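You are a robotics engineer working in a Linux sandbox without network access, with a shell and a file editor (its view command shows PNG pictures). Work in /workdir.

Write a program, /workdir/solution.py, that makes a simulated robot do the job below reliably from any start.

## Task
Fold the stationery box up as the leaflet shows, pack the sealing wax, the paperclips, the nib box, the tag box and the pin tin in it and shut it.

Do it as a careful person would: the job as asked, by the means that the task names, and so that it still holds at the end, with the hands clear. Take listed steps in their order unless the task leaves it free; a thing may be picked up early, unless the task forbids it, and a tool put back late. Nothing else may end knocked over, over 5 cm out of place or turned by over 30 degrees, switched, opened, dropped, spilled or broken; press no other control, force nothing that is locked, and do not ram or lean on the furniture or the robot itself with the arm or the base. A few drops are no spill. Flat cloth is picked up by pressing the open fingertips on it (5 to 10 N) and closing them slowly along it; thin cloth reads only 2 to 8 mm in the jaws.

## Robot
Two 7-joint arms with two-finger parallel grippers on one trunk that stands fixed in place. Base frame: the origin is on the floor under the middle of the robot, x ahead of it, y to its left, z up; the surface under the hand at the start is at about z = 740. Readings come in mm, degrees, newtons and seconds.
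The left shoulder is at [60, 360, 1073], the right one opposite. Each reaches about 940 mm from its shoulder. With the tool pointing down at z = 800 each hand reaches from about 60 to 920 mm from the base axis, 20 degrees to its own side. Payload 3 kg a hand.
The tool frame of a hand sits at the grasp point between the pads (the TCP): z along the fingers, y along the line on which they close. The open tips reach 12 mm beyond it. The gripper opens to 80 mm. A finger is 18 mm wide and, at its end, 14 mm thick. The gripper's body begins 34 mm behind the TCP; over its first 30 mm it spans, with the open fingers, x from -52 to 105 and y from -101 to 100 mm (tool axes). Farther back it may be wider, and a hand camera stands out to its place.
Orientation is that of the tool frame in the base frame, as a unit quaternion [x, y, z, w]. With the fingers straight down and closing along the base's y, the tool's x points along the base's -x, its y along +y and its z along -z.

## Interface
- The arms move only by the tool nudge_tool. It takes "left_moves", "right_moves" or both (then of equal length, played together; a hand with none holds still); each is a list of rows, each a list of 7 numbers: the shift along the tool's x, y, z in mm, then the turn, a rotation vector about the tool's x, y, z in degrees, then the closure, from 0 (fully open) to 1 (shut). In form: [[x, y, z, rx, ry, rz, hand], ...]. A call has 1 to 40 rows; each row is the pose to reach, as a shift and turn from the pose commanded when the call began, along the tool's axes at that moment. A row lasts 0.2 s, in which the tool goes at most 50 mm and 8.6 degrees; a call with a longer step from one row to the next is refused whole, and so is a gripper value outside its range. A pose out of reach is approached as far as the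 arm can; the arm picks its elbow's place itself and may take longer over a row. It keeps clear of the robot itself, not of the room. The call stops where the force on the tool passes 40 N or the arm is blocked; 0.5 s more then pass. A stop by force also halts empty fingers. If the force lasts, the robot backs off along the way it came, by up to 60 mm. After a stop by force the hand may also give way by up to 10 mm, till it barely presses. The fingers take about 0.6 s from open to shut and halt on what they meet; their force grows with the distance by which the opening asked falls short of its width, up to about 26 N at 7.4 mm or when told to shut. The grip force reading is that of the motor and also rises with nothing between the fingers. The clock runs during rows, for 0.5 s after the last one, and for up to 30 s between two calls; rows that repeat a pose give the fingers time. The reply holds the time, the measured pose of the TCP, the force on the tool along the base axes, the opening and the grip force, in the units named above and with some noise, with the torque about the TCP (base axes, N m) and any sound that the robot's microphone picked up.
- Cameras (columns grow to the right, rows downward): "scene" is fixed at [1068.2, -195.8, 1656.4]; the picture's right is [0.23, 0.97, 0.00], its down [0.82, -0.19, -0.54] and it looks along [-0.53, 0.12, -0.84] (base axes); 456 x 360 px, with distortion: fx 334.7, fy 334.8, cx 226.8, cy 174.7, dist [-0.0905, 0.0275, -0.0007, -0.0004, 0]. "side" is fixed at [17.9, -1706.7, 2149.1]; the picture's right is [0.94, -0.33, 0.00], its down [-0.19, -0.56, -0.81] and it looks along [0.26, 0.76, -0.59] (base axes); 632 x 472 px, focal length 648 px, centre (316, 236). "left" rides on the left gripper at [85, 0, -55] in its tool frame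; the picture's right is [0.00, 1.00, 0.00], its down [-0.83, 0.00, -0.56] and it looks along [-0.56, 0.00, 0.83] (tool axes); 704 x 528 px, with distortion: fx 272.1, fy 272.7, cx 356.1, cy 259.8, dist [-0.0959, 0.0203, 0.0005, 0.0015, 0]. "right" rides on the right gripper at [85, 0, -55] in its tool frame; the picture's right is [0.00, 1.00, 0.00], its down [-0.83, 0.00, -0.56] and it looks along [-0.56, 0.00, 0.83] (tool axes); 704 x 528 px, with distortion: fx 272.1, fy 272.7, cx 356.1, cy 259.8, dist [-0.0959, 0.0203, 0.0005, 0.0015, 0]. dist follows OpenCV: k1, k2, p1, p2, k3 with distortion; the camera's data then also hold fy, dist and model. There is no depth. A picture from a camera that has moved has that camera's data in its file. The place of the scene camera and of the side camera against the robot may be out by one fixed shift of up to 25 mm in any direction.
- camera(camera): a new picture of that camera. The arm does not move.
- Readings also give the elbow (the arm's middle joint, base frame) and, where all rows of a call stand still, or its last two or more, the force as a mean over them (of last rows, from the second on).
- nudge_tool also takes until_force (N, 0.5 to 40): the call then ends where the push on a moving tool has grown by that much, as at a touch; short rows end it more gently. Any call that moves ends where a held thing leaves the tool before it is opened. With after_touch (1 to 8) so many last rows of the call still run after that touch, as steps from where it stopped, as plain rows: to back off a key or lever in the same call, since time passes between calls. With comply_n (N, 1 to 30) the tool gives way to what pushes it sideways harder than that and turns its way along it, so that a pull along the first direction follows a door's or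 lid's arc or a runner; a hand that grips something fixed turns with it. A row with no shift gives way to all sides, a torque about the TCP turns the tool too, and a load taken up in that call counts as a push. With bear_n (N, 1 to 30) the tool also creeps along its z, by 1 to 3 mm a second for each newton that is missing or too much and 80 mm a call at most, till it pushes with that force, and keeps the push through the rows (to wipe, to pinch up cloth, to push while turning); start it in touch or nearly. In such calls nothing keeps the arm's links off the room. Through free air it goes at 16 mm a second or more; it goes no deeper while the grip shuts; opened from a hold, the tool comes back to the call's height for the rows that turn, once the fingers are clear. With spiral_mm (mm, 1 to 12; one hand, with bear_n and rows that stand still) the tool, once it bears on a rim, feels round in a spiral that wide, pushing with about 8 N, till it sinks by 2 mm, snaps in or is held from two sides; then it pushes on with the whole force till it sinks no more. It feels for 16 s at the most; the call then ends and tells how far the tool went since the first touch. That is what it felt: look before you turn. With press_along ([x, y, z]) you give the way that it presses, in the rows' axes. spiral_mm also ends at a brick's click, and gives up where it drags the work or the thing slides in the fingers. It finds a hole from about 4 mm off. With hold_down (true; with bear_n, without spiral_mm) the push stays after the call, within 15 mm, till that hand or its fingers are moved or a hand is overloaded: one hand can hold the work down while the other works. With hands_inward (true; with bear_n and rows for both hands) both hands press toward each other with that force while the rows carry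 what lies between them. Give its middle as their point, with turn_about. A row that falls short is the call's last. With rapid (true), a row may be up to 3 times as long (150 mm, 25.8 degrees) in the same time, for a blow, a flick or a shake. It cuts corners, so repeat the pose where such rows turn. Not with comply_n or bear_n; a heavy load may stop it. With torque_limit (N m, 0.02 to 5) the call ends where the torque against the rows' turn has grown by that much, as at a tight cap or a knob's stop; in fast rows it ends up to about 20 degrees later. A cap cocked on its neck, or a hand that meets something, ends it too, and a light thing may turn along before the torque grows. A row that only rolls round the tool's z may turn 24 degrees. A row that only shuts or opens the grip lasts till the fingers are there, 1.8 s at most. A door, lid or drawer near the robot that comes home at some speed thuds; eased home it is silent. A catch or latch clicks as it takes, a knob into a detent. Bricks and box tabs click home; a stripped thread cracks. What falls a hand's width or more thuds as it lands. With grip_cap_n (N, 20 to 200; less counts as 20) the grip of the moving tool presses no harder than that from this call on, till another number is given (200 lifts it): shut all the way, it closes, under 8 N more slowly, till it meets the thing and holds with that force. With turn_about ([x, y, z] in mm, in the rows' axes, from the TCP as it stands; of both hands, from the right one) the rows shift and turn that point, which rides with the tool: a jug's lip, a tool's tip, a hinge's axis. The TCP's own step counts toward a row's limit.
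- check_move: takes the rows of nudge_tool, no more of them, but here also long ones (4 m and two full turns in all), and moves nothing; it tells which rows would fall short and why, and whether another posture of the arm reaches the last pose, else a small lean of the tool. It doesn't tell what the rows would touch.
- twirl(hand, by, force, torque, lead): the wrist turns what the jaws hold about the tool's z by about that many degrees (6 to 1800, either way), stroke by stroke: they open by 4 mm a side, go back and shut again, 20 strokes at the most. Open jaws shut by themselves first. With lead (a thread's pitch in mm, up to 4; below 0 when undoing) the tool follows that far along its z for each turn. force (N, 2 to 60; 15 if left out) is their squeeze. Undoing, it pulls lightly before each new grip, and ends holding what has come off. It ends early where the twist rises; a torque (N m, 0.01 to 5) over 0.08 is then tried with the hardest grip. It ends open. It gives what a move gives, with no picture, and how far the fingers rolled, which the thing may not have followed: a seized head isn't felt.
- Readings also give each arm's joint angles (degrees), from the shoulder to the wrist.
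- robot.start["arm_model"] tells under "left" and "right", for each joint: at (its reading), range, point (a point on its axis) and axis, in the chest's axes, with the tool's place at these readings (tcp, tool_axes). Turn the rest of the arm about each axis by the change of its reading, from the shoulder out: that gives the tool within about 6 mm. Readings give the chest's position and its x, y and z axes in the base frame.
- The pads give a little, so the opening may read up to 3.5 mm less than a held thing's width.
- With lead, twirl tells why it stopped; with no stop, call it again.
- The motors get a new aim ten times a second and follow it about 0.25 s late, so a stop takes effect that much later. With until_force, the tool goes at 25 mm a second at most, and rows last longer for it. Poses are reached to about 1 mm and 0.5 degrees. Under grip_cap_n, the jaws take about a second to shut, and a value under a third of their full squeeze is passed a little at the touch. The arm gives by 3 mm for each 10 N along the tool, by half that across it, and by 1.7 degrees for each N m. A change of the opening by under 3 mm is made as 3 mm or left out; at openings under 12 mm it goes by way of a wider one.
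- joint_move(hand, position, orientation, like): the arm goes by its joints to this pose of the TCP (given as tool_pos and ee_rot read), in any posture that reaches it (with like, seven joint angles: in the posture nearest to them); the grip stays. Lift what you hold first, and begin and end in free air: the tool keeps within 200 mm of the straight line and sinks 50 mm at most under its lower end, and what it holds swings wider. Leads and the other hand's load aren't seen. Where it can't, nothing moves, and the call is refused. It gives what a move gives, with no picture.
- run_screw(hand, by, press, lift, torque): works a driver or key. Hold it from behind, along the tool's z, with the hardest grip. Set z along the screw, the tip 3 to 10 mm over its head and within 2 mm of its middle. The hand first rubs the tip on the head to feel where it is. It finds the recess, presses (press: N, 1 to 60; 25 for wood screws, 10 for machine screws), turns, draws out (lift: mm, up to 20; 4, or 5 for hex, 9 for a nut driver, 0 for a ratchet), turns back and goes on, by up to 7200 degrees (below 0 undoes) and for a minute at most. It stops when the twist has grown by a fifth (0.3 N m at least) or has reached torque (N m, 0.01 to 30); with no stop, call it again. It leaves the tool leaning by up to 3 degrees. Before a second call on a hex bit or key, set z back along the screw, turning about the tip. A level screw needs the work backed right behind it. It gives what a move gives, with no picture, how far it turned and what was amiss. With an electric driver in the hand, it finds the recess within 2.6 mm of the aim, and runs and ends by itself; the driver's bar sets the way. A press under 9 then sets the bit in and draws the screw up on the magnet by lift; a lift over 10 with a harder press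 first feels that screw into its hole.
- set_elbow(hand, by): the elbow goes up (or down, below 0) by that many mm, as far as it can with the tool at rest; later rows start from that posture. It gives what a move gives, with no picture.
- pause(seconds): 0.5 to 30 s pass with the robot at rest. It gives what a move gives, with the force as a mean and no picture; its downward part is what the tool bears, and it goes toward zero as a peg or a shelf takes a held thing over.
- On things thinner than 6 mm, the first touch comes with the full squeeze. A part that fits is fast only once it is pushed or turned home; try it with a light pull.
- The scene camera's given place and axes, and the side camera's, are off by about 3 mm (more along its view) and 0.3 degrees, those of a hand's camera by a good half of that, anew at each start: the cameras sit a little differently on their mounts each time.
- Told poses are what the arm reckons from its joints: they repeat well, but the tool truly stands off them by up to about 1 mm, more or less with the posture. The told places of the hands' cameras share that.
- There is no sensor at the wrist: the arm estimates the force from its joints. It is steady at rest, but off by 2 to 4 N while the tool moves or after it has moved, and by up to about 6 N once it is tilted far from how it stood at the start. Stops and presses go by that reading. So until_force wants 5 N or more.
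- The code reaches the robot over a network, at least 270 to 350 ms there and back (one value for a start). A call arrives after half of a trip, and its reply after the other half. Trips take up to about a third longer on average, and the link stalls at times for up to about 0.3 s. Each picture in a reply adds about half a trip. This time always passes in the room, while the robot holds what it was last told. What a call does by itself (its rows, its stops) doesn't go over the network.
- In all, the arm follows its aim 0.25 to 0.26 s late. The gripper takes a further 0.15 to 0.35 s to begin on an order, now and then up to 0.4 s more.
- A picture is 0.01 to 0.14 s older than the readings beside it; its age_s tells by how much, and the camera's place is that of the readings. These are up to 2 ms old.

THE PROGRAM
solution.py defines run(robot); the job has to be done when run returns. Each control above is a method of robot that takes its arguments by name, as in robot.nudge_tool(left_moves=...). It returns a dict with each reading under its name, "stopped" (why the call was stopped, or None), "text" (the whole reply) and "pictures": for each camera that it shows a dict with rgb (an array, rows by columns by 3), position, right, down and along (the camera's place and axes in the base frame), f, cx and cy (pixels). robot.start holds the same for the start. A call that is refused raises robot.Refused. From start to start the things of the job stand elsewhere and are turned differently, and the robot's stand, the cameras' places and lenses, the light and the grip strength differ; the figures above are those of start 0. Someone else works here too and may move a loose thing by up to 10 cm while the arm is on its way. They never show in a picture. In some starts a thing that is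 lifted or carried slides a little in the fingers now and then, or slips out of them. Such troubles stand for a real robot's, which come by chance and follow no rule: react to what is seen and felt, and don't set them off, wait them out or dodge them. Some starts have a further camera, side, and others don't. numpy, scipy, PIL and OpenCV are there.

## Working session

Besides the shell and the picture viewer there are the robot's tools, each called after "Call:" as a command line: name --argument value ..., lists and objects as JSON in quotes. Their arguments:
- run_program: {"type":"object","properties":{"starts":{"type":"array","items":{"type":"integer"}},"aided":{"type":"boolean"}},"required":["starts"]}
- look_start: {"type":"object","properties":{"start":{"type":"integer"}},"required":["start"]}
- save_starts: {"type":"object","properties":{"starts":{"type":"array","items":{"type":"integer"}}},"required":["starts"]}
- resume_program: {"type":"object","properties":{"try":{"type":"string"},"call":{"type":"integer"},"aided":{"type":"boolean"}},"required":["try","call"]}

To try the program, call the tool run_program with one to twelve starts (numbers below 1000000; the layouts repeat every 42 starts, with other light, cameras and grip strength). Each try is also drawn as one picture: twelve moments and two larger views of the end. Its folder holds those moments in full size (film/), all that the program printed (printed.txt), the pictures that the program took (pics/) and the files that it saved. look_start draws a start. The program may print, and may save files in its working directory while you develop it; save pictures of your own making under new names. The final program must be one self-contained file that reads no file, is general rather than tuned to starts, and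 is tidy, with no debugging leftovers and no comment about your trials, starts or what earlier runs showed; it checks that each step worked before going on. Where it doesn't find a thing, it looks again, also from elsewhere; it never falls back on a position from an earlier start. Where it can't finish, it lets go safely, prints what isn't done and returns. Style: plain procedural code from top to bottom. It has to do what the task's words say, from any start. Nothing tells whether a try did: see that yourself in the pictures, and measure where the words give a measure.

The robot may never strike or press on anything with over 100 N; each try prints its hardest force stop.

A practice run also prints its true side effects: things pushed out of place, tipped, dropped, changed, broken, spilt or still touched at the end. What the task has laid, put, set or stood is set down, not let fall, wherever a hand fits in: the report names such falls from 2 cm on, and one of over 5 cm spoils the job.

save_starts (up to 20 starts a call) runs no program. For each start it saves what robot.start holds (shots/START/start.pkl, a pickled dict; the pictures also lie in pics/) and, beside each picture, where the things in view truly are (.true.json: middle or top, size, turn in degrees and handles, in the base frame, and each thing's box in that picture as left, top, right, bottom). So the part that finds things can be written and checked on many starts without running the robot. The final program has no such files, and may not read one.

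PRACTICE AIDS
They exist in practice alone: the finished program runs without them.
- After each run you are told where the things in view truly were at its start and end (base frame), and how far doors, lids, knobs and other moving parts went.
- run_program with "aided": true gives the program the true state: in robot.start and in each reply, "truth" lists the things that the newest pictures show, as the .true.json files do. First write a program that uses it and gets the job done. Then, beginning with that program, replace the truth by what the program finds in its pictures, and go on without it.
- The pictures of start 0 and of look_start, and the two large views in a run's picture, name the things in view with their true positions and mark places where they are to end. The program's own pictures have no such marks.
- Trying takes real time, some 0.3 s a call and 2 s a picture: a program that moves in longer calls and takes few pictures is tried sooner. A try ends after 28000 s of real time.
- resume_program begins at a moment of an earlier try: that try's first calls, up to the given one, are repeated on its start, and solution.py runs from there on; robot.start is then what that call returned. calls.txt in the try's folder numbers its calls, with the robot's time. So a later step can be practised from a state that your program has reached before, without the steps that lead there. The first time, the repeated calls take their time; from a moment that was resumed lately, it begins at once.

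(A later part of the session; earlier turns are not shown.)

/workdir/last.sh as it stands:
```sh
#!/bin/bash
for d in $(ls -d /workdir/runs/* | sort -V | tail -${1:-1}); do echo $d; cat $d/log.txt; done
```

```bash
    return THINGS[name][0 if across else 1]


def best_grip(hand, name, ways):
    """The best pose to grip a thing in, the width gripped and the room beside the fingers.

    A way is 0 for a grip across the thing's width and 90 for one across its length.
    """
    centre, thing_axes = frame_of(job.things[name])
    card = solids_of('box', job.box)
    to_low = distance_to(footprint(others_than(name) + [s for s in card if s[:, 2].max() > TABLE + 9]))
    to_high = np.minimum(job.to_obstacle,
                         distance_to(footprint([s for s in card if s[:, 2].max() > TABLE + 60])))
    reach = (centre - shoulder_of(hand)) * vec(1, 1, 0)
    grips = []
    for way in ways:
        size = grip_width(name, way)
        width = min(size + 14, 80)
        fingers = np.array([(x, side * (width / 2 + y), 0) for x in (-9, 9) for y in (0, 9, 18)
                            for side in (-1, 1)])
        body = np.array([(0, 101, -40), (0, -101, -40), (105, 0, -60), (-52, 0, -50)])
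        for angle in range(way, 360, 10 if name == 'pin tin' else 180):
            camera = turn(UP, angle) @ thing_axes[:, 0]
            comfort = camera @ unit(vec(-1, SIDE_OF[hand], 0))
            inward = -camera @ unit(reach)
            lean = max(np.linalg.norm(reach) - 770, 0) / 3.3 / max(abs(inward), 0.1)
            axes = attitude(camera, camera, np.sign(inward) * min(lean, 22 if inward > 0 else 32))
            position = centre + 4.5 * UP - axes @ TIP + abs(axes[2, 0]) * 9 * UP
            room = at_points(to_low, position + fingers @ axes.T).min()
            headroom = at_points(to_high, position + body @ axes.T).min()
            score = 8 * min(room, 8) + min(headroom, 30) + 10 * comfort - lean - size / 4
            if comfort > -0.26 and size < 66:
                grips.append((score, Pose(position, axes, width), size, room))
    return max(grips, key=lambda grip: grip[0])[1:]


def pick(hand, name, ways):
    """Comes down over the thing, looking at it on the way, and grips it."""
    pose, size, room = best_grip(hand, name, ways)
    move(hand, above(pose, job.aim[hand].position[2] - TABLE)._replace(width=80))
    for height in (150, 60):
        move(hand, above(pose, height)._replace(width=80), rest=1)
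        sync(hand)
        before = frame_of(job.things[name])[0]
        if find_things([take_view(hand)], [name]):
            raise Trouble(f'the {name} is not in view')
        if np.linalg.norm(frame_of(job.things[name])[0] - before) > 12:
            raise Trouble(f'the {name} has moved')
        pose, size, room = best_grip(hand, name, ways)
    move(hand, above(pose, 42))
    if move(hand, pose, step=5, rest=1, until_force=10):
        raise Trouble(f'a finger met something beside the {name}')
    if abs(set_width(hand, 0) - size) > 4:
        raise Trouble(f'the {name} is not square in the fingers')


def set_down(hand, pose):
    """Lowers what the hand holds till it stands, and lets go."""
    move(hand, raised(pose, 6), step=5, until_force=9) or move(hand, pose, step=2, until_force=9)
    set_width(hand, measured(hand).width + 8)
    move(hand, above(job.aim[hand], 50), step=8)
    move(hand, above(job.aim[hand], 150))


def put_aside(name, busy):
    """Carries the thing low over the table to the nearest free place within easy reach."""
    hand = 'left' if job.things[name]['y'] > 0 else 'right'
    radius = np.hypot(*THINGS[name][:2]) / 2
    reach = np.linalg.norm(GRID - shoulder_of(hand), axis=2)
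    lacking = np.max([radius + 5 - distance_to(busy), radius + 20 - job.to_edge,
                      radius + 30 - distance_to(footprint(others_than(name))),
                      130 - job.to_obstacle, 380 - reach, reach - 730,
                      150 - SIDE_OF[hand] * GRID[..., 1], np.zeros(reach.shape)], axis=0)
    way = np.linalg.norm(GRID - frame_of(job.things[name])[0], axis=2)
    place = GRID.reshape(-1, 3)[np.argmin(50 * lacking + way)]
    pick(hand, name, (0, 90))
    start = job.aim[hand]
    end = start._replace(position=start.position + place - frame_of(job.things[name])[0])
    move(hand, raised(start, 30), raised(end, 30), raised(end, 12), step=20)
    set_down(hand, end)
    job.things[name].update(x=place[0], y=place[1])


def room_for_folding(state):
    """The cells that the card and the hands take up while a blank in that place is folded."""
    origin, axes = frame_of(state)
    lane = origin + np.array([(x, y, 0) for x in (-45, 45) for y in (-310, 365)]) @ axes.T
    flat = {key: state[key] for key in ('x', 'y', 'yaw')}
    return footprint([lane]) | (distance_to(footprint(solids_of('box', flat))) < 35)


def make_room(busy):
    """Puts aside the things that lie in the busy cells or too far off to be gripped upright."""
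    def in_the_way(name):
        reach = min(np.linalg.norm(frame_of(job.things[name])[0] - shoulder_of(hand))
                    for hand in SIDE_OF)
        return reach > 770 or (footprint(solids_of(name, job.things[name])) & busy).any()

    for _ in range(12):
        names = [name for name in THINGS if name not in job.packed and in_the_way(name)]
        if not names:
            return
        try:
            put_aside(max(names, key=lambda name: abs(job.things[name]['y'])), busy)
        except Trouble as trouble:
            print(f'Trying again: {trouble}.')
        look_from_home()
    raise Trouble('there is no room to fold the box')


def look_from_home(expected=None):
    """Measures the box and the loose things, from further poses if one is not in view."""
    go_home()
    missing = find_things(look(expected), [name for name in THINGS if name not in job.packed])
    if missing:
        missing = find_things(survey(), missing)
        go_home()
    if missing:
        raise Trouble(f'the {missing[0]} cannot be found')


def blank_at(middle, yaw):
    x, y, _ = middle - MIDDLE_Y * turn(UP, yaw)[:, 1]
    return {'x': x, 'y': y, 'yaw': yaw}


def middle_of(state):
    origin, axes = frame_of(state)
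    return origin + MIDDLE_Y * axes[:, 1]


def way_to_working_place():
    """Places of the blank on its way to lie square between the arms, on the table and in the open."""
    def cost(choice):
        x, askew = choice
        state = blank_at(vec(x, 0, TABLE), square + askew)
        origin, axes = frame_of(state)
        hinges = origin + np.array([(x, y, 0) for x in (-97, 97) for y in (-180, 300)]) @ axes.T
        support = at_points(job.to_edge, hinges).min()
        room = job.to_obstacle[footprint(solids_of('box', state))].min()
        return (abs(x - 570) + 5 * abs(askew) + 10 * max(20 - support, 0)
                + 1.5 * max(50 - support, 0) * (x < 630) + 3 * max(70 - room, 0))

    square = 180 * round(job.box['yaw'] / 180)
    x, askew = min(((x, askew) for x in range(500, 700, 10) for askew in range(-8, 9, 2)), key=cost)
    return [blank_at(middle, yaw)
            for middle, yaw in zip(np.linspace(middle_of(job.box), vec(x, 0, TABLE), 25),
                                   np.linspace(job.box['yaw'], square + askew, 25))]


def slide_blank():
    """Drags the blank to its working place under lightly pressing fingertips."""
    hand = 'left' if middle_of(job.box)[1] > 0 else 'right'
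    stance = MIDDLE_Y * EY, attitude(near_side()), 80
    hover({hand: standing(*stance)})
    way = way_to_working_place()
    press(hand, standing(*stance), 7)
    start = job.aim[hand]
    move(hand, *(Pose(start.position + middle_of(state) - middle_of(job.box),
                      turn(UP, state['yaw'] - job.box['yaw']) @ start.axes, 80) for state in way),
         step=7, rest=1)
    job.box = way[-1]


def place_blank():
    for _ in range(4):
        way = way_to_working_place()
        swept = footprint([solid for state in way for solid in solids_of('box', state)])
        make_room(room_for_folding(way[-1]) | (distance_to(swept) < 10))
        if (np.linalg.norm(middle_of(way[-1]) - middle_of(job.box)) < 20
                and abs(way[-1]['yaw'] - job.box['yaw']) < 5):
            return
        try:
            slide_blank()
        except Trouble as trouble:
            print(f'Trying again: {trouble}.')
        look_from_home()
    raise Trouble('the blank does not slide into place')

E
cat > src/50_fold.py <<'E'

# ----------------------------------------------------------------- folding

SETTING_TIME = 5.5


def on_arc(hinge, out, axes, radius, angle):
    """The pose with the leading corner of the fingertips on an arc about a hinge."""
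    cos, sin = cos_sin(angle)
    return touching(hinge + radius * (cos * out + sin * UP), axes, part=corner(axes, -out - UP))


def reach_edge(hand, hinge, out, axes, length):
    pose = on_arc(hinge, out, axes, length + 6, 0)
    move(hand, raised(pose, 8), step=20, rest=1)
    sync(hand)
    move(hand, pose, step=3, rest=1)


def lift_edge(hand, hinge, out, axes, length, angle):
    """Pushes a fingertip's corner into the edge of a flat panel and lifts the panel by it."""
    reach_edge(hand, hinge, out, axes, length)
    move(hand, on_arc(hinge - 8 * out, out, axes, length, 0), step=3, rest=1)
    move(hand, *(on_arc(hinge - np.interp(a, (34, 60), (8, 4.5)) * out, out, axes, length, a)
                 for a in np.linspace(0, angle, angle // 5 + 2)), step=6, rest=1)
    move(hand, on_arc(hinge, out, axes, length + 12, angle), step=10)


def fold_up(hand, hinge, out, axes, length, angle, stance):
    """Bends a flat panel up and over to the angle while the other hand holds the card down."""
    holder = next(other for other in SIDE_OF if other != hand)
    hover({holder: standing(*stance), hand: on_arc(hinge, out, axes, length + 6, 0)})
    press(holder, standing(*stance), 23)
    lift_edge(hand, hinge, out, axes, length, 34)
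    look()
    reach_edge(hand, hinge, out, axes, length)
    move(hand, *(on_arc(hinge, out, axes, length - np.interp(a, (60, 110), (6, 8)), a)
                 for a in np.linspace(0, angle, angle // 6 + 1)), step=7)
    wait(SETTING_TIME)
    move(hand, *(on_arc(hinge, out, axes, length - 8, a) for a in (130, 110, 90)),
         on_arc(hinge, out, axes, length + 12, 35), step=14)


def fold_side(out):
    if out @ near_side() > 0:
        stance = -25 * out + 70 * EY, attitude(-out), 80
    else:
        stance = -45 * out + 45 * EY, attitude(EY, EY, 20), 80
    fold_up(hand_at(-EY), SIDE_X * out - 65 * EY, out, attitude(near_side(), -EY, 15),
            SIDE_LENGTH, 158, stance)


def fold_wing(out):
    if out @ near_side() > 0:
        stance = -20 * out + 120 * EY, attitude(-out), 80
    else:
        stance = -50 * out + 155 * EY, attitude(-EY, -EY, 20), 80
    fold_up(hand_at(EY), WING_X * out + 252 * EY, out, attitude(near_side(), EY, 15),
            WING_LENGTH, 158, stance)


def fold_flap():
    """Leaves the flap short of square, so that it will press on the front wall and hold the lid."""
    fold_up(hand_at(EY), FLAP_Y * EY, EY, attitude(EY, near_side(), 12), FLAP_LENGTH, 134,
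            (155 * EY, attitude(-EY, -EY, 12), 80))


def on_ear(out, end, angle):
    """The pose that pushes on the outer face of an ear standing at that angle."""
    axes = attitude(near_side(), unit(3 * out + 10 * end), 21)
    up, inward = (turn(np.cross(UP, out), 5) @ way for way in (UP, -out))
    cos, sin = cos_sin(angle)
    radius = np.interp(angle, (0, 89, 90, 140), (48, 44, 26, 30))
    point = (SIDE_X * out + EAR_Y * end + CARD / 2 * UP + 16 * up
             + radius * (sin * inward + cos * end) + CARD / 2 * (sin * end - cos * inward))
    return touching(point, axes, part=corner(axes, UP - end + (-out if angle < 90 else out)))


def fold_ears(kind, end):
    hand, holder = hand_at(end), hand_at(-end)
    stance = -155 * end, attitude(-end, -end, 15), 72
    hover({holder: standing(*stance), hand: on_ear(near_side(), end, -40)})
    press(holder, standing(*stance), 16)
    for out in (near_side(), -near_side()):
        path = [on_ear(out, end, angle) for angle in range(-40, 151, 10)]
        move(hand, above(path[0], 85), path[0])
        move(hand, *path, step=10)
        wait(SETTING_TIME)
        move(hand, *path[-2:8:-2], raised(path[8], 55), step=14)


def on_inner_wall(front, bend, radius):
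    """A point on the outer face of the inner wall, which is bent that far from the front wall."""
    def way(angle):
        return turn(-EX, angle) @ -EY

    return (-WALL_Y * EY + CARD / 2 * UP + WALL_LENGTH * way(front)
            + ROLL_WIDTH * way(front + min(88, bend - 12))
            + radius * way(front + bend) + CARD / 2 * way(front + bend - 90))


def square_sides(hand):
    """Pushes both sides upright again, so that the front wall can roll over their ears."""
    axes = attitude(-EY, -EY, 15)
    for out in (-near_side(), near_side()):
        outside, upright = (touching(x * out + vec(0, -62, 36), axes,
                                     part=corner(axes, -out) * vec(0, 1, 1)) for x in (118, 98))
        move(hand, above(outside, 95), outside)
        move(hand, upright, step=3, rest=3)
        move(hand, outside, above(outside, 95), step=14)


def raise_front_wall():
    """Lifts the inner wall's edge, then pushes the front wall up and the inner wall over the ears."""
    hand, holder = hand_at(-EY), hand_at(EY)
    stance = 50 * EY, attitude(EY, EY, 12), 80
    edge = -131 * EY, -EY, attitude(-EY, near_side(), 12), 51.5
    hover({holder: standing(*stance), hand: on_arc(*edge, 0)})
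    press(holder, standing(*stance), 20)
    square_sides(hand)
    move(hand, above(on_arc(*edge, 0), 80))
    lift_edge(hand, *edge, 60)
    look()
    leaning, heel, toe = attitude(-EY, -EY, 22), vec(-9, 0, 12), vec(9, 0, 12)
    move(hand, touching(vec(0, -192, 50), leaning, part=heel),
         touching(vec(0, -188, 12), leaning, part=heel))
    move(hand, *(touching(on_inner_wall(front, bend, radius), attitude(-EY, -EY, lean),
                          part=heel if bend < 100 else toe)
                 for front, bend, radius, lean in (
                     (0, 25, 34, 22), (5, 42, 31, 22), (20, 48, 31, 22), (45, 48, 31, 22),
                     (70, 50, 32, 22), (82, 55, 33, 22), (84, 70, 36, 22), (84, 85, 40, 20),
                     (84, 96, 44, 15), (84, 110, 27, 10), (84, 125, 27, 10), (84, 140, 27, 10))),
         step=4)
    wait(2)
    axes = attitude(-EY, -EY, 10)
    move(hand, *(touching(on_inner_wall(80, bend, 30), axes, part=toe) for bend in (130, 100, 60)),
         touching(vec(0, -70, 110), axes), step=10)


def lock_inner_wall():
    """Straddles the front wall, squeezes the inner wall down and rocks it till its tabs click."""
    hand, holder = hand_at(-EY), hand_at(EY)
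    stance = 105 * EY, attitude(EY, EY, 15), 30
    axes = attitude(near_side())

    def straddling(front, bend, radius, width):
        inner_finger = vec(0, axes[1, 1] * (width / 2 + 14 * (bend <= 92)), 12)
        return touching(on_inner_wall(front, bend, radius), axes, width, inner_finger)

    hover({holder: standing(*stance), hand: above(straddling(52, 60, 43, 60), 125)})
    press(holder, standing(*stance), 16)
    job.clicks = 0
    try:
        move(hand, straddling(52, 60, 43, 60), step=15)
        move(hand, straddling(55, 85, 43, 60), straddling(70, 88, 43, 60),
             straddling(88, 92, 44, 60), step=5)
        for bend, radius, width in ((110, 33, 55), (130, 35, 45), (150, 38, 32)):
            move(hand, straddling(88, bend, radius, width), step=5)
        move(hand, touching(vec(0, -72, 16), axes, 22), step=3)
        move(hand, touching(vec(0, -75, 16), axes), step=2, rest=8)
        for lean in (9, 12, 14):
            for angle in (lean, -3):
                move(hand, touching(vec(0, -76, 16), attitude(near_side(), -EY, angle)), step=1, rest=3)
            if job.clicks >= 2:
                break
    finally:
        set_width(hand, 28 if job.clicks else 80)
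        if not job.clicks:
            move(hand, touching(vec(0, -55, 30), axes, 80), step=5)


def fold(action, angles, *arguments):
    """Repeats a folding step till the cameras find its panels at the angles."""
    for _ in range(4):
        make_room(room_for_folding(job.box))
        try:
            action(*arguments)
        except Trouble as trouble:
            print(f'Trying again: {trouble}.')
        look_from_home(angles)
        wrong = [panel for panel, angle in angles.items() if abs(job.box[panel] - angle) > 12]
        if not wrong:
            return
    raise Trouble(f"the {wrong[0].rstrip('+-')} panel does not stay folded")


def fold_box():
    far_then_near = -near_side(), near_side()
    for out in far_then_near:
        fold(fold_side, {panel_name('side', out): 88, panel_name('front ear', out): -20,
                         panel_name('back ear', out): -20}, out)
    for kind, end in (('front ear', -EY), ('back ear', EY)):
        fold(fold_ears, {kind + '+': 88, kind + '-': 88}, kind, end)
    fold(raise_front_wall, {'front': 51, 'roll': 55, 'inner': 17})
    fold(lock_inner_wall, {'front': 90})
    for out in far_then_near:
        fold(fold_wing, {panel_name('wing', out): 91}, out)
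    fold(fold_flap, {'flap': 78})

E
cat > src/90_run.py <<'E'

# ------------------------------------------------------------------ the job

def begin(robot):
    job.robot, job.reply = robot, robot.start
    job.aim = {hand: measured(hand) for hand in SIDE_OF}
    job.table_tint, job.mount, job.things, job.packed, job.clicks = {}, {}, {}, [], 0


def run(robot):
    begin(robot)
    stages = [('finding the things', find_everything), ('placing the blank', place_blank),
              ('folding the box', fold_box)]
    for number, (_, stage) in enumerate(stages):
        try:
            stage()
        except (Trouble, robot.Refused) as trouble:
            undone = ', '.join(what for what, _ in stages[number:])
            print(f'Stopped, because {trouble}. Not done: {undone}.')
            go_home()
            return
    print('The box is folded, packed and shut.')
E
cat > dev.py <<'E'


# ======================= practice-only hooks
import pickle, base64, time, sys, traceback
np.set_printoptions(suppress=True,linewidth=200,formatter={'float_kind':lambda x:f'{x:.1f}'})
D=SimpleNamespace(n=0,truth={},fresh={},looks=[],states={},pics=[])
def print(*a):
    with open('log.txt','a') as f: f.write(' '.join(map(str,a))+'\n')
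KNOWN={'stops so far'}|{h+k for h in SIDE_OF for k in('_tool_pos','_ee_rot','_force','_still pressing with','_mean force','_moment','_grip_width','_grip_force','_joint angles','_elbow'," joints allow a turn about the tool's z of")}|{'t','chest position','chest axes'}
NAMES={'left side':'side-','right side':'side+','left front ear':'front ear-','right front ear':'front ear+','left back ear':'back ear-','right back ear':'back ear+','front wall':'front','wall top':'roll','inner wall':'inner','back wall':'back','lid':'lid','lid flap':'flap','left lid wing':'wing-','right lid wing':'wing+'}
def short(k): return {'front ear+':'fe+','front ear-':'fe-','back ear+':'be+','back ear-':'be-'}.get(k,k)
def fmt(s): return ' '.join(f'{short(k)}={v:.0f}' if k not in('x','y','yaw','z') else f'{v:.1f}' for k,v in s.items())
def true_state(tr):
    tr={t['name'].replace('stationery box ',''):t for t in tr.values()}; s={}
    if 'stationery box' in tr:
        c=np.array(tr['stationery box']['centre'][:2]); P={'back wall':(0,81.5),'front wall':(0,-81.5),'left side':(-96.5,0),'right side':(96.5,0)}
        a=np.array([(0,0)]+[P[n] for n in P if n in tr],float); b=np.array([c]+[tr[n]['pivot'][:2] for n in P if n in tr],float); a0=a-a.mean(0);b0=b-b.mean(0)
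        yaw=np.degrees(np.arctan2((a0[:,0]*b0[:,1]-a0[:,1]*b0[:,0]).sum(),(a0*b0).sum())) if len(a)>2 else tr['stationery box']['yaw']
        c=b.mean(0)-turn(UP,yaw)[:2,:2]@a.mean(0); s={'x':c[0],'y':c[1],'yaw':yaw}
        if tr['stationery box']['tilt']: s['tilt']=tr['stationery box']['tilt']
    s.update({NAMES[n]:tr[n]['now'] for n in NAMES if n in tr}); return s
class Proxy:
    def __init__(s,r): s.r=r; s.start=r.start; s.Refused=r.Refused; s.last={}
    def __getattr__(s,name):
        def call(**k):
            r=getattr(s.r,name)(**k); D.n+=1
            tr={t['name']:t for t in r.get('truth') or []}; D.truth.update(tr)
            if name=='camera': D.fresh.update(tr); D.pics.append(f"{D.n:03d}_{k['camera']}"); return r
            if name=='check_move': return r
            D.fresh=dict(tr); D.pics=[]
            fr=[f for f in traceback.extract_stack()[:-1] if f.name not in('move','move_both','call','<genexpr>')][-2:]
            line=f"  {D.n} {r['t']:.0f}s {'>'.join(f.name for f in fr)}"
            for h in SIDE_OF:
                f=np.array(r[h+'_force'])
                if (h+'_moves' in k or name=='pause' or np.linalg.norm(f)>32) and hasattr(job,'box'):
                    o,A=frame_of(job.box); R=Rotation.from_quat(r[h+'_ee_rot']).as_matrix()
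                    line+=f" |{h[0]} {A.T@(r[h+'_tool_pos']+12*R[:,2]-o)} F{np.round(A.T@f).astype(int)}"+(f" w{r[h+'_grip_width']:.0f}" if r[h+'_grip_width']>1 else '')
            st=true_state(tr); ch={k_:v for k_,v in st.items() if abs(v-s.last.get(k_,0))>=1.5}
            if {'x','y','yaw'}&set(ch): ch={**{k_:st[k_] for k_ in('x','y','yaw')},**ch}
            s.last.update(ch); print(line,'|',fmt(ch))
            extra=[l for l in r['text'].split('\n') if l.split(':')[0] not in KNOWN]
            if extra: print('   !',D.n,[e[:230] for e in extra])
            return r
        return call
def wrap(name):
    def deco(f):
        g=globals()[name]; globals()[name]=lambda *a,**k:f(g,*a,**k)
    return deco
def keep(kind,**k):
    D.looks.append(dict(kind=kind,n=D.n,pics=list(D.pics),truth=dict(D.fresh),tint=job.table_tint,mount=job.mount,**k)); pickle.dump(D.looks,open('looks.pkl','wb'))
@wrap('measure_box')
def _(g,views,expected=None,*a):
    before=dict(job.box); st=true_state(D.fresh); t=time.process_time()
    keep('box',before=before,expected=expected,true=st)
    try: r=g(views,expected,*a)
    except Trouble as e:
        print('LOOK failed',e); r=None
        if not USE_TRUTH: raise
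    keys=['x','y','yaw',*(expected or {})]
    err={k:(job.box[k]-st[k]+180)%360-180 for k in keys if k in st and k in job.box}
    print(f"LOOK {D.n} {fmt({k:job.box.get(k,0) for k in keys})}"+(f" ERR {fmt(err)}" if err else ''),f'{time.process_time()-t:.1f}s')
    if USE_TRUTH: job.box={**job.box,**(expected or {}),**{k:v for k,v in st.items() if k!='tilt' and(abs(v)>3 or k in job.box)}}
    return r
@wrap('find_things')
def _(g,views,names,*a):
    old={n:dict(s) for n,s in job.things.items()}; r=g(views,names,*a); o=[]
    for n in names:
        if n in r: o.append(n+' MISSING'); continue
        s=job.things[n]; t=D.fresh.get(n); e=t and np.array([s['x']-t['centre'][0],s['y']-t['centre'][1],((s['yaw']-t['yaw']+90)%180-90)*(n!='pin tin')])
        if len(names)==1 or n not in old or np.hypot(s['x']-old[n]['x'],s['y']-old[n]['y'])>6 or (t and abs(e).max()>4): o.append(f"{n} {fmt(s)}"+(f' err{e}' if t else ''))
    if o: print('THINGS',D.n,'; '.join(o))
    return r
def mark(tag):
    print('MARK',D.n,f"{job.reply['t']:.0f}s",tag,*[np.round(job.reply[h+'_joint angles']).astype(int)[[0,2,4]] for h in SIDE_OF])
    D.states[D.n]={k:(np.float16(v) if isinstance(v,np.ndarray) and v.size>1000 and v.dtype!=bool else v) for k,v in vars(job).items() if k not in('robot','reply','aim')}
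    D.states[D.n]['aim']={h:tuple(p) for h,p in job.aim.items()}
    D.states[D.n]=pickle.loads(pickle.dumps(D.states[D.n]))
    pickle.dump(D.states,open('states.pkl','wb'))
@wrap('look_from_home')
def _(g,*a,**k):
    r=g(*a,**k); mark([f.name for f in traceback.extract_stack()][-3]); return r
_run=run
def run(robot):
    try:
        if RESUME is None and 'main' not in globals(): return _run(Proxy(robot))
        p=Proxy(robot)
        if RESUME:
            import zlib
            D.n,st=pickle.loads(zlib.decompress(base64.b64decode(RESUME)))
            if 'left_tool_pos' not in p.start: p.start=p.pause(seconds=.5)
        begin(p)
        if RESUME:
            vars(job).update({k:(np.float64(v) if isinstance(v,np.ndarray) and v.dtype==np.float16 else v) for k,v in st.items()}); job.aim={h:Pose(*v) for h,v in job.aim.items()}
        main()
    except Exception: print(traceback.format_exc())
E
cat > build.py <<'E'
#!/usr/bin/env python3
"""build.py [final] [truth] [main=file] [from=run:call]"""
import sys,glob,pickle,base64,zlib
a=dict((x.split('=')+[1])[:2] for x in sys.argv[1:])
s=''.join(open(f).read() for f in sorted(glob.glob('/workdir/src/*.py')))
if 'final' not in a:
    s+=open('/workdir/dev.py').read()+f"USE_TRUTH={'truth' in a}\n"; r=None
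    if 'from' in a:
        d,n=a['from'].split(':'); st=pickle.load(open(glob.glob(f'/workdir/runs/{d}*')[0]+'/states.pkl','rb'))
        r=base64.b64encode(zlib.compress(pickle.dumps((int(n),st[int(n)]))))
    s+=f'RESUME={r!r}\n'
    if 'main' in a: s+=open(a['main']).read()
compile(s,'s','exec'); open('/workdir/solution.py','w').write(s)
E
chmod +x build.py
cat > tp.py <<'E'
import time,sys
from data import *
exec(''.join(open(f).read() for f in sorted(glob.glob('src/*.py'))))
ims=[]
def pick(hand,name,ways):
    p,size,room=best_grip(hand,name,ways); job.aim[hand]=p
    print('   ',name,'size',size,'room',round(room),'lean',round(np.degrees(np.arccos(-p.axes[2,2]))),'cam',p.axes[:,0].round(1))
def move(*a,**k): pass
def set_down(*a): pass
def look_from_home(*a): pass
for d in sorted(glob.glob(sys.argv[1])):
    k=int(d.split('start')[1]); job.table_tint={}; job.mount={}; job.things={}; job.packed=[]; job.aim={}
    fs=[f for f in hand_pics(d) if '/000' not in f][:6]
    views=[make_view(f.split('_')[-1][:-4],pic(f)) for f in fs]
    find_blank(views); find_table(views); m=find_things(views,THINGS); t=time.time()
    way=way_to_working_place(); print(k,m,{a:round(b) for a,b in way[-1].items()},round(time.time()-t,1))
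    swept = footprint([solid for state in way for solid in solids_of('box', state)]); busy=room_for_folding(way[-1]) | (distance_to(swept) < 10)
    print('    sweep clearance',job.to_obstacle[swept].min().round(),'start',job.to_obstacle[footprint(solids_of('box',way[0]))].min().round(),'end',job.to_obstacle[footprint(solids_of('box',way[-1]))].min().round())
    im=np.zeros(GRID.shape,'u1'); im[job.to_edge>0]=(120,120,40); im[busy]+=40; im[job.to_obstacle==0]=(0,0,200); im[footprint(solids_of('box',way[0]))]=(0,100,140);im[footprint(solids_of('box',way[-1]))]+=np.uint8([0,80,100])
    im[footprint(others_than(''))]=(255,0,0)
    make_room(busy); im[footprint(others_than(''))]=255
    im=im[::-1,::-1].copy(); cv2.putText(im,str(k),(2,14),0,.5,(255,255,255)); ims.append(im)
ims+=[0*im]*(-len(ims)%4)
cv2.imwrite('pics/m8.png',np.vstack([np.hstack(ims[i:i+4]) for i in range(0,len(ims),4)]))
E
python3 tp.py 'runs/072_*'
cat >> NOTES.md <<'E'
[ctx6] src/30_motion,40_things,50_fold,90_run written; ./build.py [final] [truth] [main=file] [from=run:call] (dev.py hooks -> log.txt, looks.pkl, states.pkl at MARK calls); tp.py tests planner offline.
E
```

```text
103 [] {'x': 570, 'y': 70, 'yaw': -180} 0.1
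    sweep clearance 35.0 start 35.0 end 105.0
    nib box size 36 room 46 lean 0 cam [0.2 1.  0. ]
    sealing wax size 40 room 59 lean 0 cam [-0.9  0.4  0. ]
106 [] {'x': 638, 'y': -70, 'yaw': -2} 0.1
    sweep clearance 14.0 start 14.0 end 105.0
    tag box size 38 room 63 lean 0 cam [-0.8  0.5  0. ]
    sealing wax size 40 room 23 lean 0 cam [-0.8  0.5  0. ]
    nib box size 55 room 71 lean 0 cam [-0.8  0.7  0. ]
107 [] {'x': 570, 'y': -70, 'yaw': 0} 0.1
    sweep clearance 60.0 start 60.0 end 90.0
    sealing wax size 40 room 87 lean 0 cam [-0.8 -0.6  0. ]
    paperclips size 40 room 37 lean 0 cam [-0.9  0.3  0. ]
112 [] {'x': 610, 'y': -70, 'yaw': 0} 0.1
    sweep clearance 105.0 start 105.0 end 135.0
    sealing wax size 40 room 118 lean 0 cam [-0.7 -0.7  0. ]
    pin tin size 44 room 213 lean 0 cam [-0.7 -0.7  0. ]
    paperclips size 60 room 166 lean 22 cam [-0.9  0.3 -0.4]
122 [] {'x': 540, 'y': 70, 'yaw': 180} 0.1
    sweep clearance 65.0 start 67.0 end 75.0
    pin tin size 44 room 158 lean 0 cam [-0.8 -0.6  0. ]
    paperclips size 40 room 64 lean 0 cam [ 0.1 -1.   0. ]
    sealing wax size 40 room 211 lean 0 cam [-0.9 -0.4  0. ]
124 [] {'x': 632, 'y': -70, 'yaw': 2} 0.1
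    sweep clearance 108.0 start 108.0 end 144.0
    paperclips size 60 room 21 lean 0 cam [-0.4 -0.9  0. ]
    sealing wax size 40 room 61 lean 0 cam [ 0.2 -1.   0. ]
    pin tin size 44 room 144 lean 22 cam [-0.8 -0.4 -0.4]
85 [] {'x': 600, 'y': 70, 'yaw': 180} 0.1
    sweep clearance 15.0 start 15.0 end 100.0
    tag box size 38 room 145 lean 1 cam [-0.7  0.7 -0. ]
    paperclips size 60 room 99 lean 0 cam [-0.5 -0.9  0. ]
    sealing wax size 40 room 124 lean 0 cam [-0.8  0.6  0. ]
87 [] {'x': 630, 'y': -70, 'yaw': 0} 0.1
    sweep clearance 35.0 start 35.0 end 125.0
    sealing wax size 40 room 78 lean 0 cam [-1.  0.  0.]
    pin tin size 44 room 59 lean 0 cam [-0.7 -0.7  0. ]
    paperclips size 40 room 208 lean 0 cam [-0.6 -0.8  0. ]
91 [] {'x': 630, 'y': -70, 'yaw': 0} 0.1
    sweep clearance 45.0 start 45.0 end 170.0
    sealing wax size 40 room 42 lean 0 cam [-1.  -0.3  0. ]
    paperclips size 60 room 102 lean 0 cam [-0.8 -0.6  0. ]
    pin tin size 44 room 125 lean 9 cam [-0.8 -0.6 -0.2]
99 [] {'x': 590, 'y': -70, 'yaw': 0} 0.1
    sweep clearance 106.0 start 106.0 end 165.0
    paperclips size 40 room 92 lean 0 cam [ 0.3 -0.9  0. ]
    nib box size 36 room 66 lean 0 cam [-1.   0.1  0. ]
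```

View /workdir/pics/m8.png

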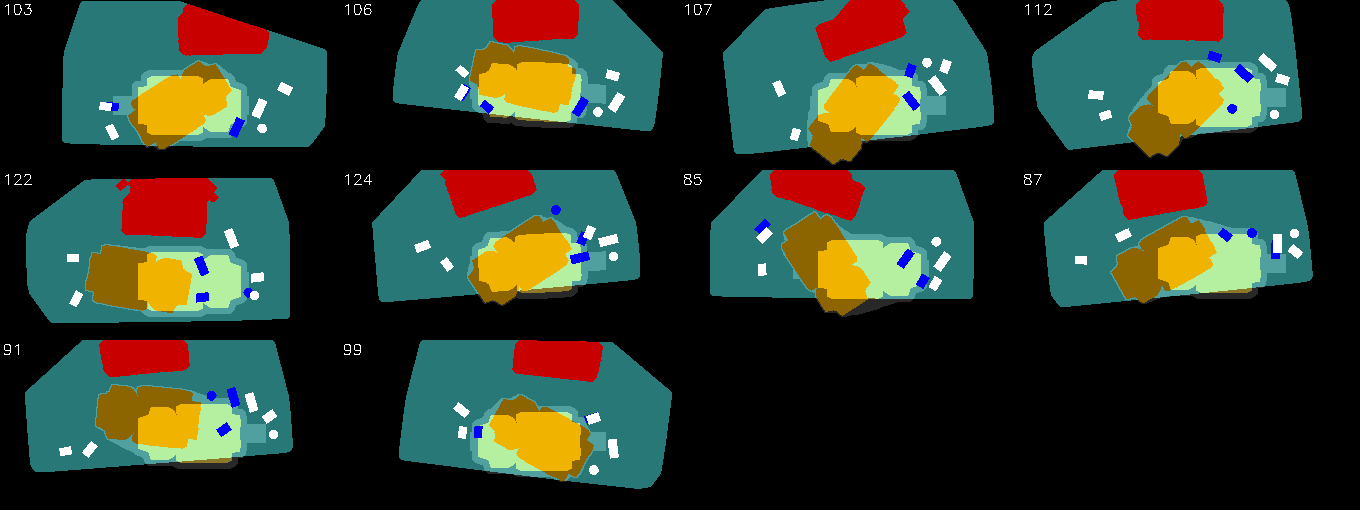

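```bash
cd /workdir && ./build.py truth
```

```text
(no output)
```

Call:
run_program --starts '[0]' --aided true

```text
start 0: the program ran to its end; ended at 265 s after 109 calls; force stops 0; side effects: none; picture: runs/073_start0/film.png
truly, at the start (base frame, mm): stationery box middle [556.0, -35.0, 741.0], turned -8.0 degrees; sealing wax middle [571.0, -381.0, 749.0], turned -118.0 degrees; stationery box inside top [556.0, -33.0, 743.0], turned -8.0 degrees; paperclips middle [728.0, -227.0, 750.0], turned -100.0 degrees; nib box middle [554.0, 385.0, 749.0], turned 87.0 degrees; tag box middle [782.0, 302.0, 749.0], turned -51.0 degrees; pin tin middle [695.0, -416.0, 750.0], turned -120.0 degrees; stationery box lid middle [586.0, 169.0, 741.0], turned to 0.0 degrees (shut 90.0, open 0.0); stationery box back wall middle [571.0, 70.0, 741.0], turned to -0.0 degrees (shut 90.0, open 0.0); stationery box left lid wing middle [477.0, 188.0, 741.0], turned to 0.0 degrees (shut 90.0, open 0.0); stationery box left back ear middle [452.0, 87.0, 741.0], turned to 0.0 degrees (shut 90.0, open 0.0); stationery box inner wall middle [532.0, -193.0, 741.0], turned to 0.0 degrees (shut 90.0, open 0.0); stationery box lid flap middle [599.0, 264.0, 741.0], turned to 0.0 degrees (shut 90.0, open 0.0); stationery box wall top middle [536.0, -166.0, 741.0], turned to -0.0 degrees (shut 90.0, open 0.0); stationery box right lid wing middle [695.0, 156.0, 741.0], turned to 0.0 degrees (shut 90.0, open 0.0); stationery box right back ear middle [690.0, 52.0, 741.0], turned to 0.0 degrees (shut 90.0, open 0.0)
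truly, at the end (base frame, mm): stationery box middle [547.0, -65.0, 742.0], turned -4.0 degrees; sealing wax middle [569.0, -435.0, 749.0], turned -118.0 degrees; stationery box inside top [547.0, -64.0, 743.0], turned -4.0 degrees; paperclips middle [744.0, -256.0, 750.0], turned -101.0 degrees; nib box middle [554.0, 385.0, 749.0], turned 87.0 degrees; tag box middle [782.0, 302.0, 749.0], turned -51.0 degrees; pin tin middle [695.0, -416.0, 750.0], turned -120.0 degrees; stationery box inner wall middle [536.0, -225.0, 742.0], turned to -0.0 degrees (shut 90.0, open 0.0); stationery box lid flap middle [567.0, 236.0, 741.0], turned to 0.0 degrees (shut 90.0, open 0.0); stationery box wall top middle [538.0, -198.0, 742.0], turned to -0.0 degrees (shut 90.0, open 0.0); stationery box right front ear middle [646.0, -178.0, 765.0], turned to -18.5 degrees (shut 90.0, open 0.0); stationery box front wall middle [540.0, -171.0, 742.0], turned to 0.0 degrees (shut 90.0, open 0.0); stationery box lid middle [561.0, 140.0, 742.0], turned to -0.0 degrees (shut 90.0, open 0.0); stationery box left lid wing middle [451.0, 151.0, 742.0], turned to 0.0 degrees (shut 90.0, open 0.0); stationery box left front ear middle [419.0, -164.0, 742.0], turned to 0.0 degrees (shut 90.0, open 0.0); stationery box right side middle [644.0, -72.0, 766.0], turned to 87.4 degrees (shut 90.0, open 0.0)
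truly, parts that move: stationery box lid turns from 90 (shut) to 0 (open) degrees: 0 at the start, 0 to 0 on the way, -0 at the end; stationery box back wall turns from 90 (shut) to 0 (open) degrees: -0 at the start, -0 to -0 on the way, 0 at the end; stationery box left lid wing turns from 90 (shut) to 0 (open) degrees: 0 at the start, 0 to 0 on the way, 0 at the end; stationery box left back ear turns from 90 (shut) to 0 (open) degrees: 0 at the start, 0 to 0 on the way, 0 at the end; stationery box inner wall turns from 90 (shut) to 0 (open) degrees: 0 at the start, 0 to 0 on the way, -0 at the end; stationery box lid flap turns from 90 (shut) to 0 (open) degrees: 0 at the start, 0 to 0 on the way, 0 at the end; stationery box wall top turns from 90 (shut) to 0 (open) degrees: -0 at the start, -0 to -0 on the way, -0 at the end; stationery box right lid wing turns from 90 (shut) to 0 (open) degrees: 0 at the start, 0 to 0 on the way, 0 at the end
```

```bash
cd /workdir; ./last.sh | cut -c1-190 | head -120
```

```text
/workdir/runs/073_start0
  1 3s find_everything>survey | 555.7 -34.7 -8.2
  4 9s find_everything>survey | 
  7 15s find_everything>survey | 
THINGS 9 sealing wax 571.2 -381.9 0.0 62.4 err[0.2 -0.9 0.4]; paperclips 728.5 -227.8 0.0 79.6 err[0.5 -0.8 -0.4]; nib box 553.2 384.6 0.0 86.9 err[-0.8 -0.4 -0.1]; tag box 781.5 302.2 0.0 -
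  10 21s put_aside>pick |r [63.9 -340.8 252.5] F[1 0 0] w80 | 
  11 23s put_aside>pick |r [64.3 -340.7 138.1] F[ 3 -1  1] w80 | 
THINGS 12 sealing wax 570.5 -380.9 0.0 62.1 err[-0.5 0.1 0.1]
  13 26s put_aside>pick |r [64.0 -340.4 47.3] F[1 0 1] w80 | 
THINGS 14 sealing wax 570.6 -380.7 0.0 62.0 err[-0.4 0.3 0.0]
  15 29s put_aside>pick |r [63.6 -340.0 30.8] F[ 2 -1  1] w54 | 
  16 31s put_aside>pick |r [63.3 -340.4 4.8] F[ 1 -1  1] w54 | 
  17 33s pick>set_width |r [63.4 -340.3 5.0] F[ 1 -1  1] w39 | 
  18 37s make_room>put_aside |r [70.1 -394.4 17.3] F[ 1  0 -1] w39 | 
  19 38s put_aside>set_down |r [70.6 -394.3 11.1] F[ 2  0 -1] w39 | 
  20 40s put_aside>set_down |r [70.4 -394.3 5.3] F[ 1  1 -1] w39 | 
  21 42s set_down>set_width |r [70.4 -394.4 5.3] F[ 1  1 -1] w47 | 
  22 44s put_aside>set_down |r [70.1 -393.1 38.8] F[ 2 -2  0] w47 | 
  23 46s put_aside>set_down |r [70.3 -393.5 138.7] F[ 0 -1 -1] w47 | 
  24 50s look_from_home>go_home |l [-53.8 260.2 252.7] F[1 1 1] w80 |r [12.0 -194.2 253.3] F[ 1 -1  0] w80 | 
LOOK 26 555.9 -35.0 -8.1 ERR 0.2 -0.4 0.0 0.1s
MARK 26 50s make_room [18 -3  0] [13  2  0]
  27 56s put_aside>pick |r [198.7 -168.0 252.1] F[ 0  0 -1] w80 | 
  28 59s put_aside>pick |r [199.1 -168.3 137.2] F[ 1 -1  0] w80 | 
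THINGS 29 paperclips 728.6 -226.7 0.0 79.7 err[0.6 0.3 -0.3]
  30 62s put_aside>pick |r [198.3 -165.6 48.0] F[2 0 2] w80 | 
THINGS 31 paperclips 728.4 -225.9 0.0 79.7 err[0.4 1.1 -0.3]
  32 64s put_aside>pick |r [198.4 -165.0 30.1] F[ 1 -1  0] w54 | 
  33 66s put_aside>pick |r [197.8 -164.9 4.5] F[2 0 0] w54 | 
  34 69s pick>set_width |r [197.9 -164.8 4.6] F[2 0 0] w39 | 
  35 72s make_room>put_aside |r [218.6 -191.3 16.9] F[1 0 1] w38 | 
  36 73s put_aside>set_down |r [218.5 -191.1 10.7] F[1 0 2] w38 | 
  37 75s put_aside>set_down |r [218.4 -191.0 10.0] F[2 0 1] w38 | 
   ! 37 ["stopped in row 4 (right hand): the force on the tool changed by as much as was asked; the commanded pose now lies on the row's line, as far along as the tool got"]
  38 78s set_down>set_width |r [218.4 -191.1 10.0] F[2 0 1] w46 | 
  39 79s put_aside>set_down |r [218.4 -191.2 38.2] F[2 1 0] w46 | 
  40 81s put_aside>set_down |r [218.6 -191.6 138.7] F[1 0 0] w46 | 
  41 87s look_from_home>go_home |l [-53.1 259.9 252.7] F[0 0 1] w80 |r [12.1 -196.1 252.9] F[ 2 -1  0] w79 | 
LOOK 43 556.1 -34.8 -8.1 ERR 0.4 -0.1 0.0 0.1s
MARK 43 87s make_room [18 -3  0] [16  0  0]
  44 91s slide_blank>hover |l [-0.2 70.0 89.0] F[0 2 1] w80 | 
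LOOK 46 555.7 -34.6 -8.1 ERR 0.1 0.2 0.2 0.1s
  47 95s slide_blank>press |l [-0.1 69.5 6.2] F[1 0 2] w80 | 
  48 97s slide_blank>press |l [0.1 70.5 2.9] F[-1  2  5] w80 | 
  49 98s slide_blank>press |l [0.1 70.5 2.9] F[-2  2  8] w80 | 
  50 105s place_blank>slide_blank |l [-9.3 34.1 2.7] F[2 3 7] w80 | 548.8 -51.0 -6.0
  51 109s look_from_home>go_home |l [-9.0 300.4 253.4] F[-1 -1  0] w80 |r [-10.1 -160.6 252.7] F[2 0 0] w79 | 
LOOK 53 548.9 -51.1 -5.8 ERR 0.2 -0.1 0.2 0.1s
MARK 53 109s place_blank [20 -5  0] [15  0  0]
  54 114s slide_blank>hover |l [1.2 70.6 87.7] F[0 1 3] w80 | 
LOOK 56 548.5 -50.7 -5.8 ERR -0.3 0.3 0.2 0.1s
  57 118s slide_blank>press |l [0.3 69.7 6.7] F[0 1 1] w80 | 
  58 120s slide_blank>press |l [0.1 69.6 2.7] F[-1  1  6] w80 | 
  59 126s place_blank>slide_blank |l [-4.0 51.1 2.8] F[0 4 6] w80 | 547.2 -58.6 -4.5
  60 131s look_from_home>go_home |l [-11.6 299.6 253.2] F[ 0 -1  0] w80 |r [-10.2 -159.8 253.8] F[ 1 -1  0] w79 | 
LOOK 62 547.3 -58.9 -4.4 ERR 0.2 0.0 0.6 0.1s
MARK 62 131s place_blank [23 -8 -1] [16  0  0]
  63 136s slide_blank>hover |l [0.0 70.9 87.3] F[0 0 1] w80 | 
LOOK 65 547.0 -58.7 -4.4 ERR 0.2 -0.1 0.1 0.1s
  66 140s slide_blank>press |l [0.2 70.2 7.2] F[1 0 2] w80 | 
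  67 142s slide_blank>press |l [0.5 69.4 2.9] F[1 0 7] w80 | 
  68 148s place_blank>slide_blank |l [-0.1 59.1 2.9] F[1 4 7] w80 | 547.6 -64.6 -3.2
  69 153s look_from_home>go_home |l [-10.3 298.7 253.9] F[ 1 -1  0] w80 |r [-9.9 -159.7 252.4] F[2 0 1] w79 | 
LOOK 71 548.1 -65.2 -3.0 ERR 0.4 -0.4 -0.0 0.1s
MARK 71 153s place_blank [25 -9 -1] [16  0  0]
  72 160s fold_up>hover |l [-45.4 45.6 87.2] F[0 2 2] w80 |r [160.5 -52.4 88.1] F[2 0 0] | 
LOOK 74 548.1 -65.2 -3.1 ERR 0.5 -0.6 0.1 0.2s
  75 163s fold_up>press |l [-44.4 45.1 9.0] F[1 0 3] w80 | 
  76 166s fold_up>press |l [-44.3 44.8 5.6] F[-2  2 17] w80 | 
  77 168s fold_up>press |l [-44.2 44.8 5.5] F[-4  3 24] w80 | 
  78 170s lift_edge>reach_edge |r [159.4 -51.6 11.6] F[ 3 -1 -1] | 
  79 172s lift_edge>reach_edge |r [160.5 -51.5 3.9] F[1 0 0] | 
  80 174s fold_up>lift_edge |r [151.2 -53.8 5.9] F[12 -2 -1] | side+=2
  81 177s fold_up>lift_edge |r [141.5 -54.2 32.4] F[10 -4 -2] | side+=36
  82 178s fold_up>lift_edge |r [156.0 -51.5 37.9] F[ 1 -1  0] | side+=13
LOOK 84 554.5 -56.6 -3.9 ERR 7.9 9.4 0.2 0.2s
  85 181s fold_up>reach_edge |r [160.0 -51.8 11.7] F[ 1  0 -2] | 
  86 183s fold_up>reach_edge |r [159.6 -51.8 4.2] F[1 0 2] | 
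  87 190s fold_side>fold_up |r [73.1 -52.0 28.5] F[ 9 -1 14] | 546.8 -66.2 -4.0 side+=144 fe+=-18 be+=-17
  88 196s fold_up>wait |l [-44.2 44.5 5.7] F[-4  1 24] w80 |r [70.6 -52.2 24.8] F[ 6 -1  9] | side+=150 fe+=-42 be+=-42
  89 199s fold_side>fold_up |r [155.5 -51.4 38.5] F[ 2  0 -1] | side+=87 fe+=-18 be+=-19
  90 205s look_from_home>go_home |l [-26.6 294.5 253.3] F[ 1 -1  2] w80 |r [5.9 -163.7 252.8] F[2 0 1] w80 | 
LOOK 92 547.4 -65.7 -3.7 side+=89 fe+=-18 be+=-19 ERR 0.6 -0.4 0.3 side+=2 fe+=0 0.2s
MARK 92 205s fold [19 -4  0] [15  0  0]
  93 212s fold_up>hover |l [10.5 131.8 133.6] F[1 0 2] w80 |r [-159.8 -52.0 88.7] F[ 3  0 -2] | 
   ! 93 ['left hand out of reach, approached as far as the arm can: row 19 (row 19: the arm would meet the other arm; short by 8.0 mm and 5.0 degrees)']
Trying again: out of reach.
  94 219s look_from_home>go_home |l [-27.8 293.6 252.9] F[ 0 -1  1] w80 |r [4.5 -165.0 252.6] F[ 1 -1 -1] w80 | 
LOOK 96 547.5 -65.9 -3.7 side-=-3 fe-=-16 be-=3 ERR 0.7 -0.6 0.3 fe-=-16 0.3s
MARK 96 219s fold [111 -99  34] [12  4  1]
  97 225s fold_up>hover |l [10.4 132.5 133.1] F[2 1 2] w80 |r [-160.0 -52.1 88.7] F[ 1 -1 -1] | 
   ! 97 ['left hand out of reach, approached as far as the arm can: row 19 (row 19: the arm would meet the other arm; short by 8.0 mm and 5.0 degrees)']
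Trying again: out of reach.
  98 232s look_from_home>go_home |l [-27.0 294.0 253.2] F[ 1 -1  1] w80 |r [5.4 -165.5 251.4] F[ 3 -1  0] w80 | 
LOOK 100 547.3 -65.8 -3.7 side-=-5 fe-=-15 be-=3 ERR 0.5 -0.5 0.3 fe-=-15 0.3s
MARK 100 232s fold [110 -99  33] [8 7 1]
  101 239s fold_up>hover |l [11.7 131.4 133.1] F[1 1 2] w80 |r [-161.0 -52.5 88.7] F[ 2 -1  0] | 
   ! 101 ['left hand out of reach, approached as far as the arm can: row 19 (row 19: the arm would meet the other arm; short by 7.0 mm and 5.0 degrees)']
Trying again: out of reach.
  102 246s look_from_home>go_home |l [-29.2 294.0 251.7] F[-1 -1  0] w80 |r [5.0 -164.7 252.6] F[ 1 -1  0] w80 | 
LOOK 104 547.4 -65.6 -3.7 side-=-3 fe-=-5 be-=2 ERR 0.6 -0.3 0.3 fe-=-5 0.3s
MARK 104 246s fold [110 -99  35] [ 4 11  1]
  105 252s fold_up>hover |l [10.6 131.2 134.0] F[0 1 1] w80 |r [-159.2 -51.6 87.9] F[ 1  0 -2] | 
   ! 105 ['left hand out of reach, approached as far as the arm can: row 19 (row 19: the arm would meet the other arm; short by 7.0 mm and 5.0 degrees)']
Trying again: out of reach.
  106 261s look_from_home>go_home |l [-27.4 294.6 252.5] F[0 0 1] w80 |r [4.5 -166.3 252.3] F[2 0 1] w80 | 
LOOK 108 547.3 -65.8 -3.7 side-=-3 fe-=-14 be-=2 ERR 0.5 -0.4 0.3 fe-=-14 0.3s
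MARK 108 261s fold [110 -99  35] [-90 106 -16]
Stopped, because the front ear panel does not stay folded. Not done: folding the box.
  109 265s run>go_home |l [-27.4 294.6 252.5] F[0 0 0] w80 |r [4.7 -165.4 253.4] F[ 2 -1  1] w80 | 
```

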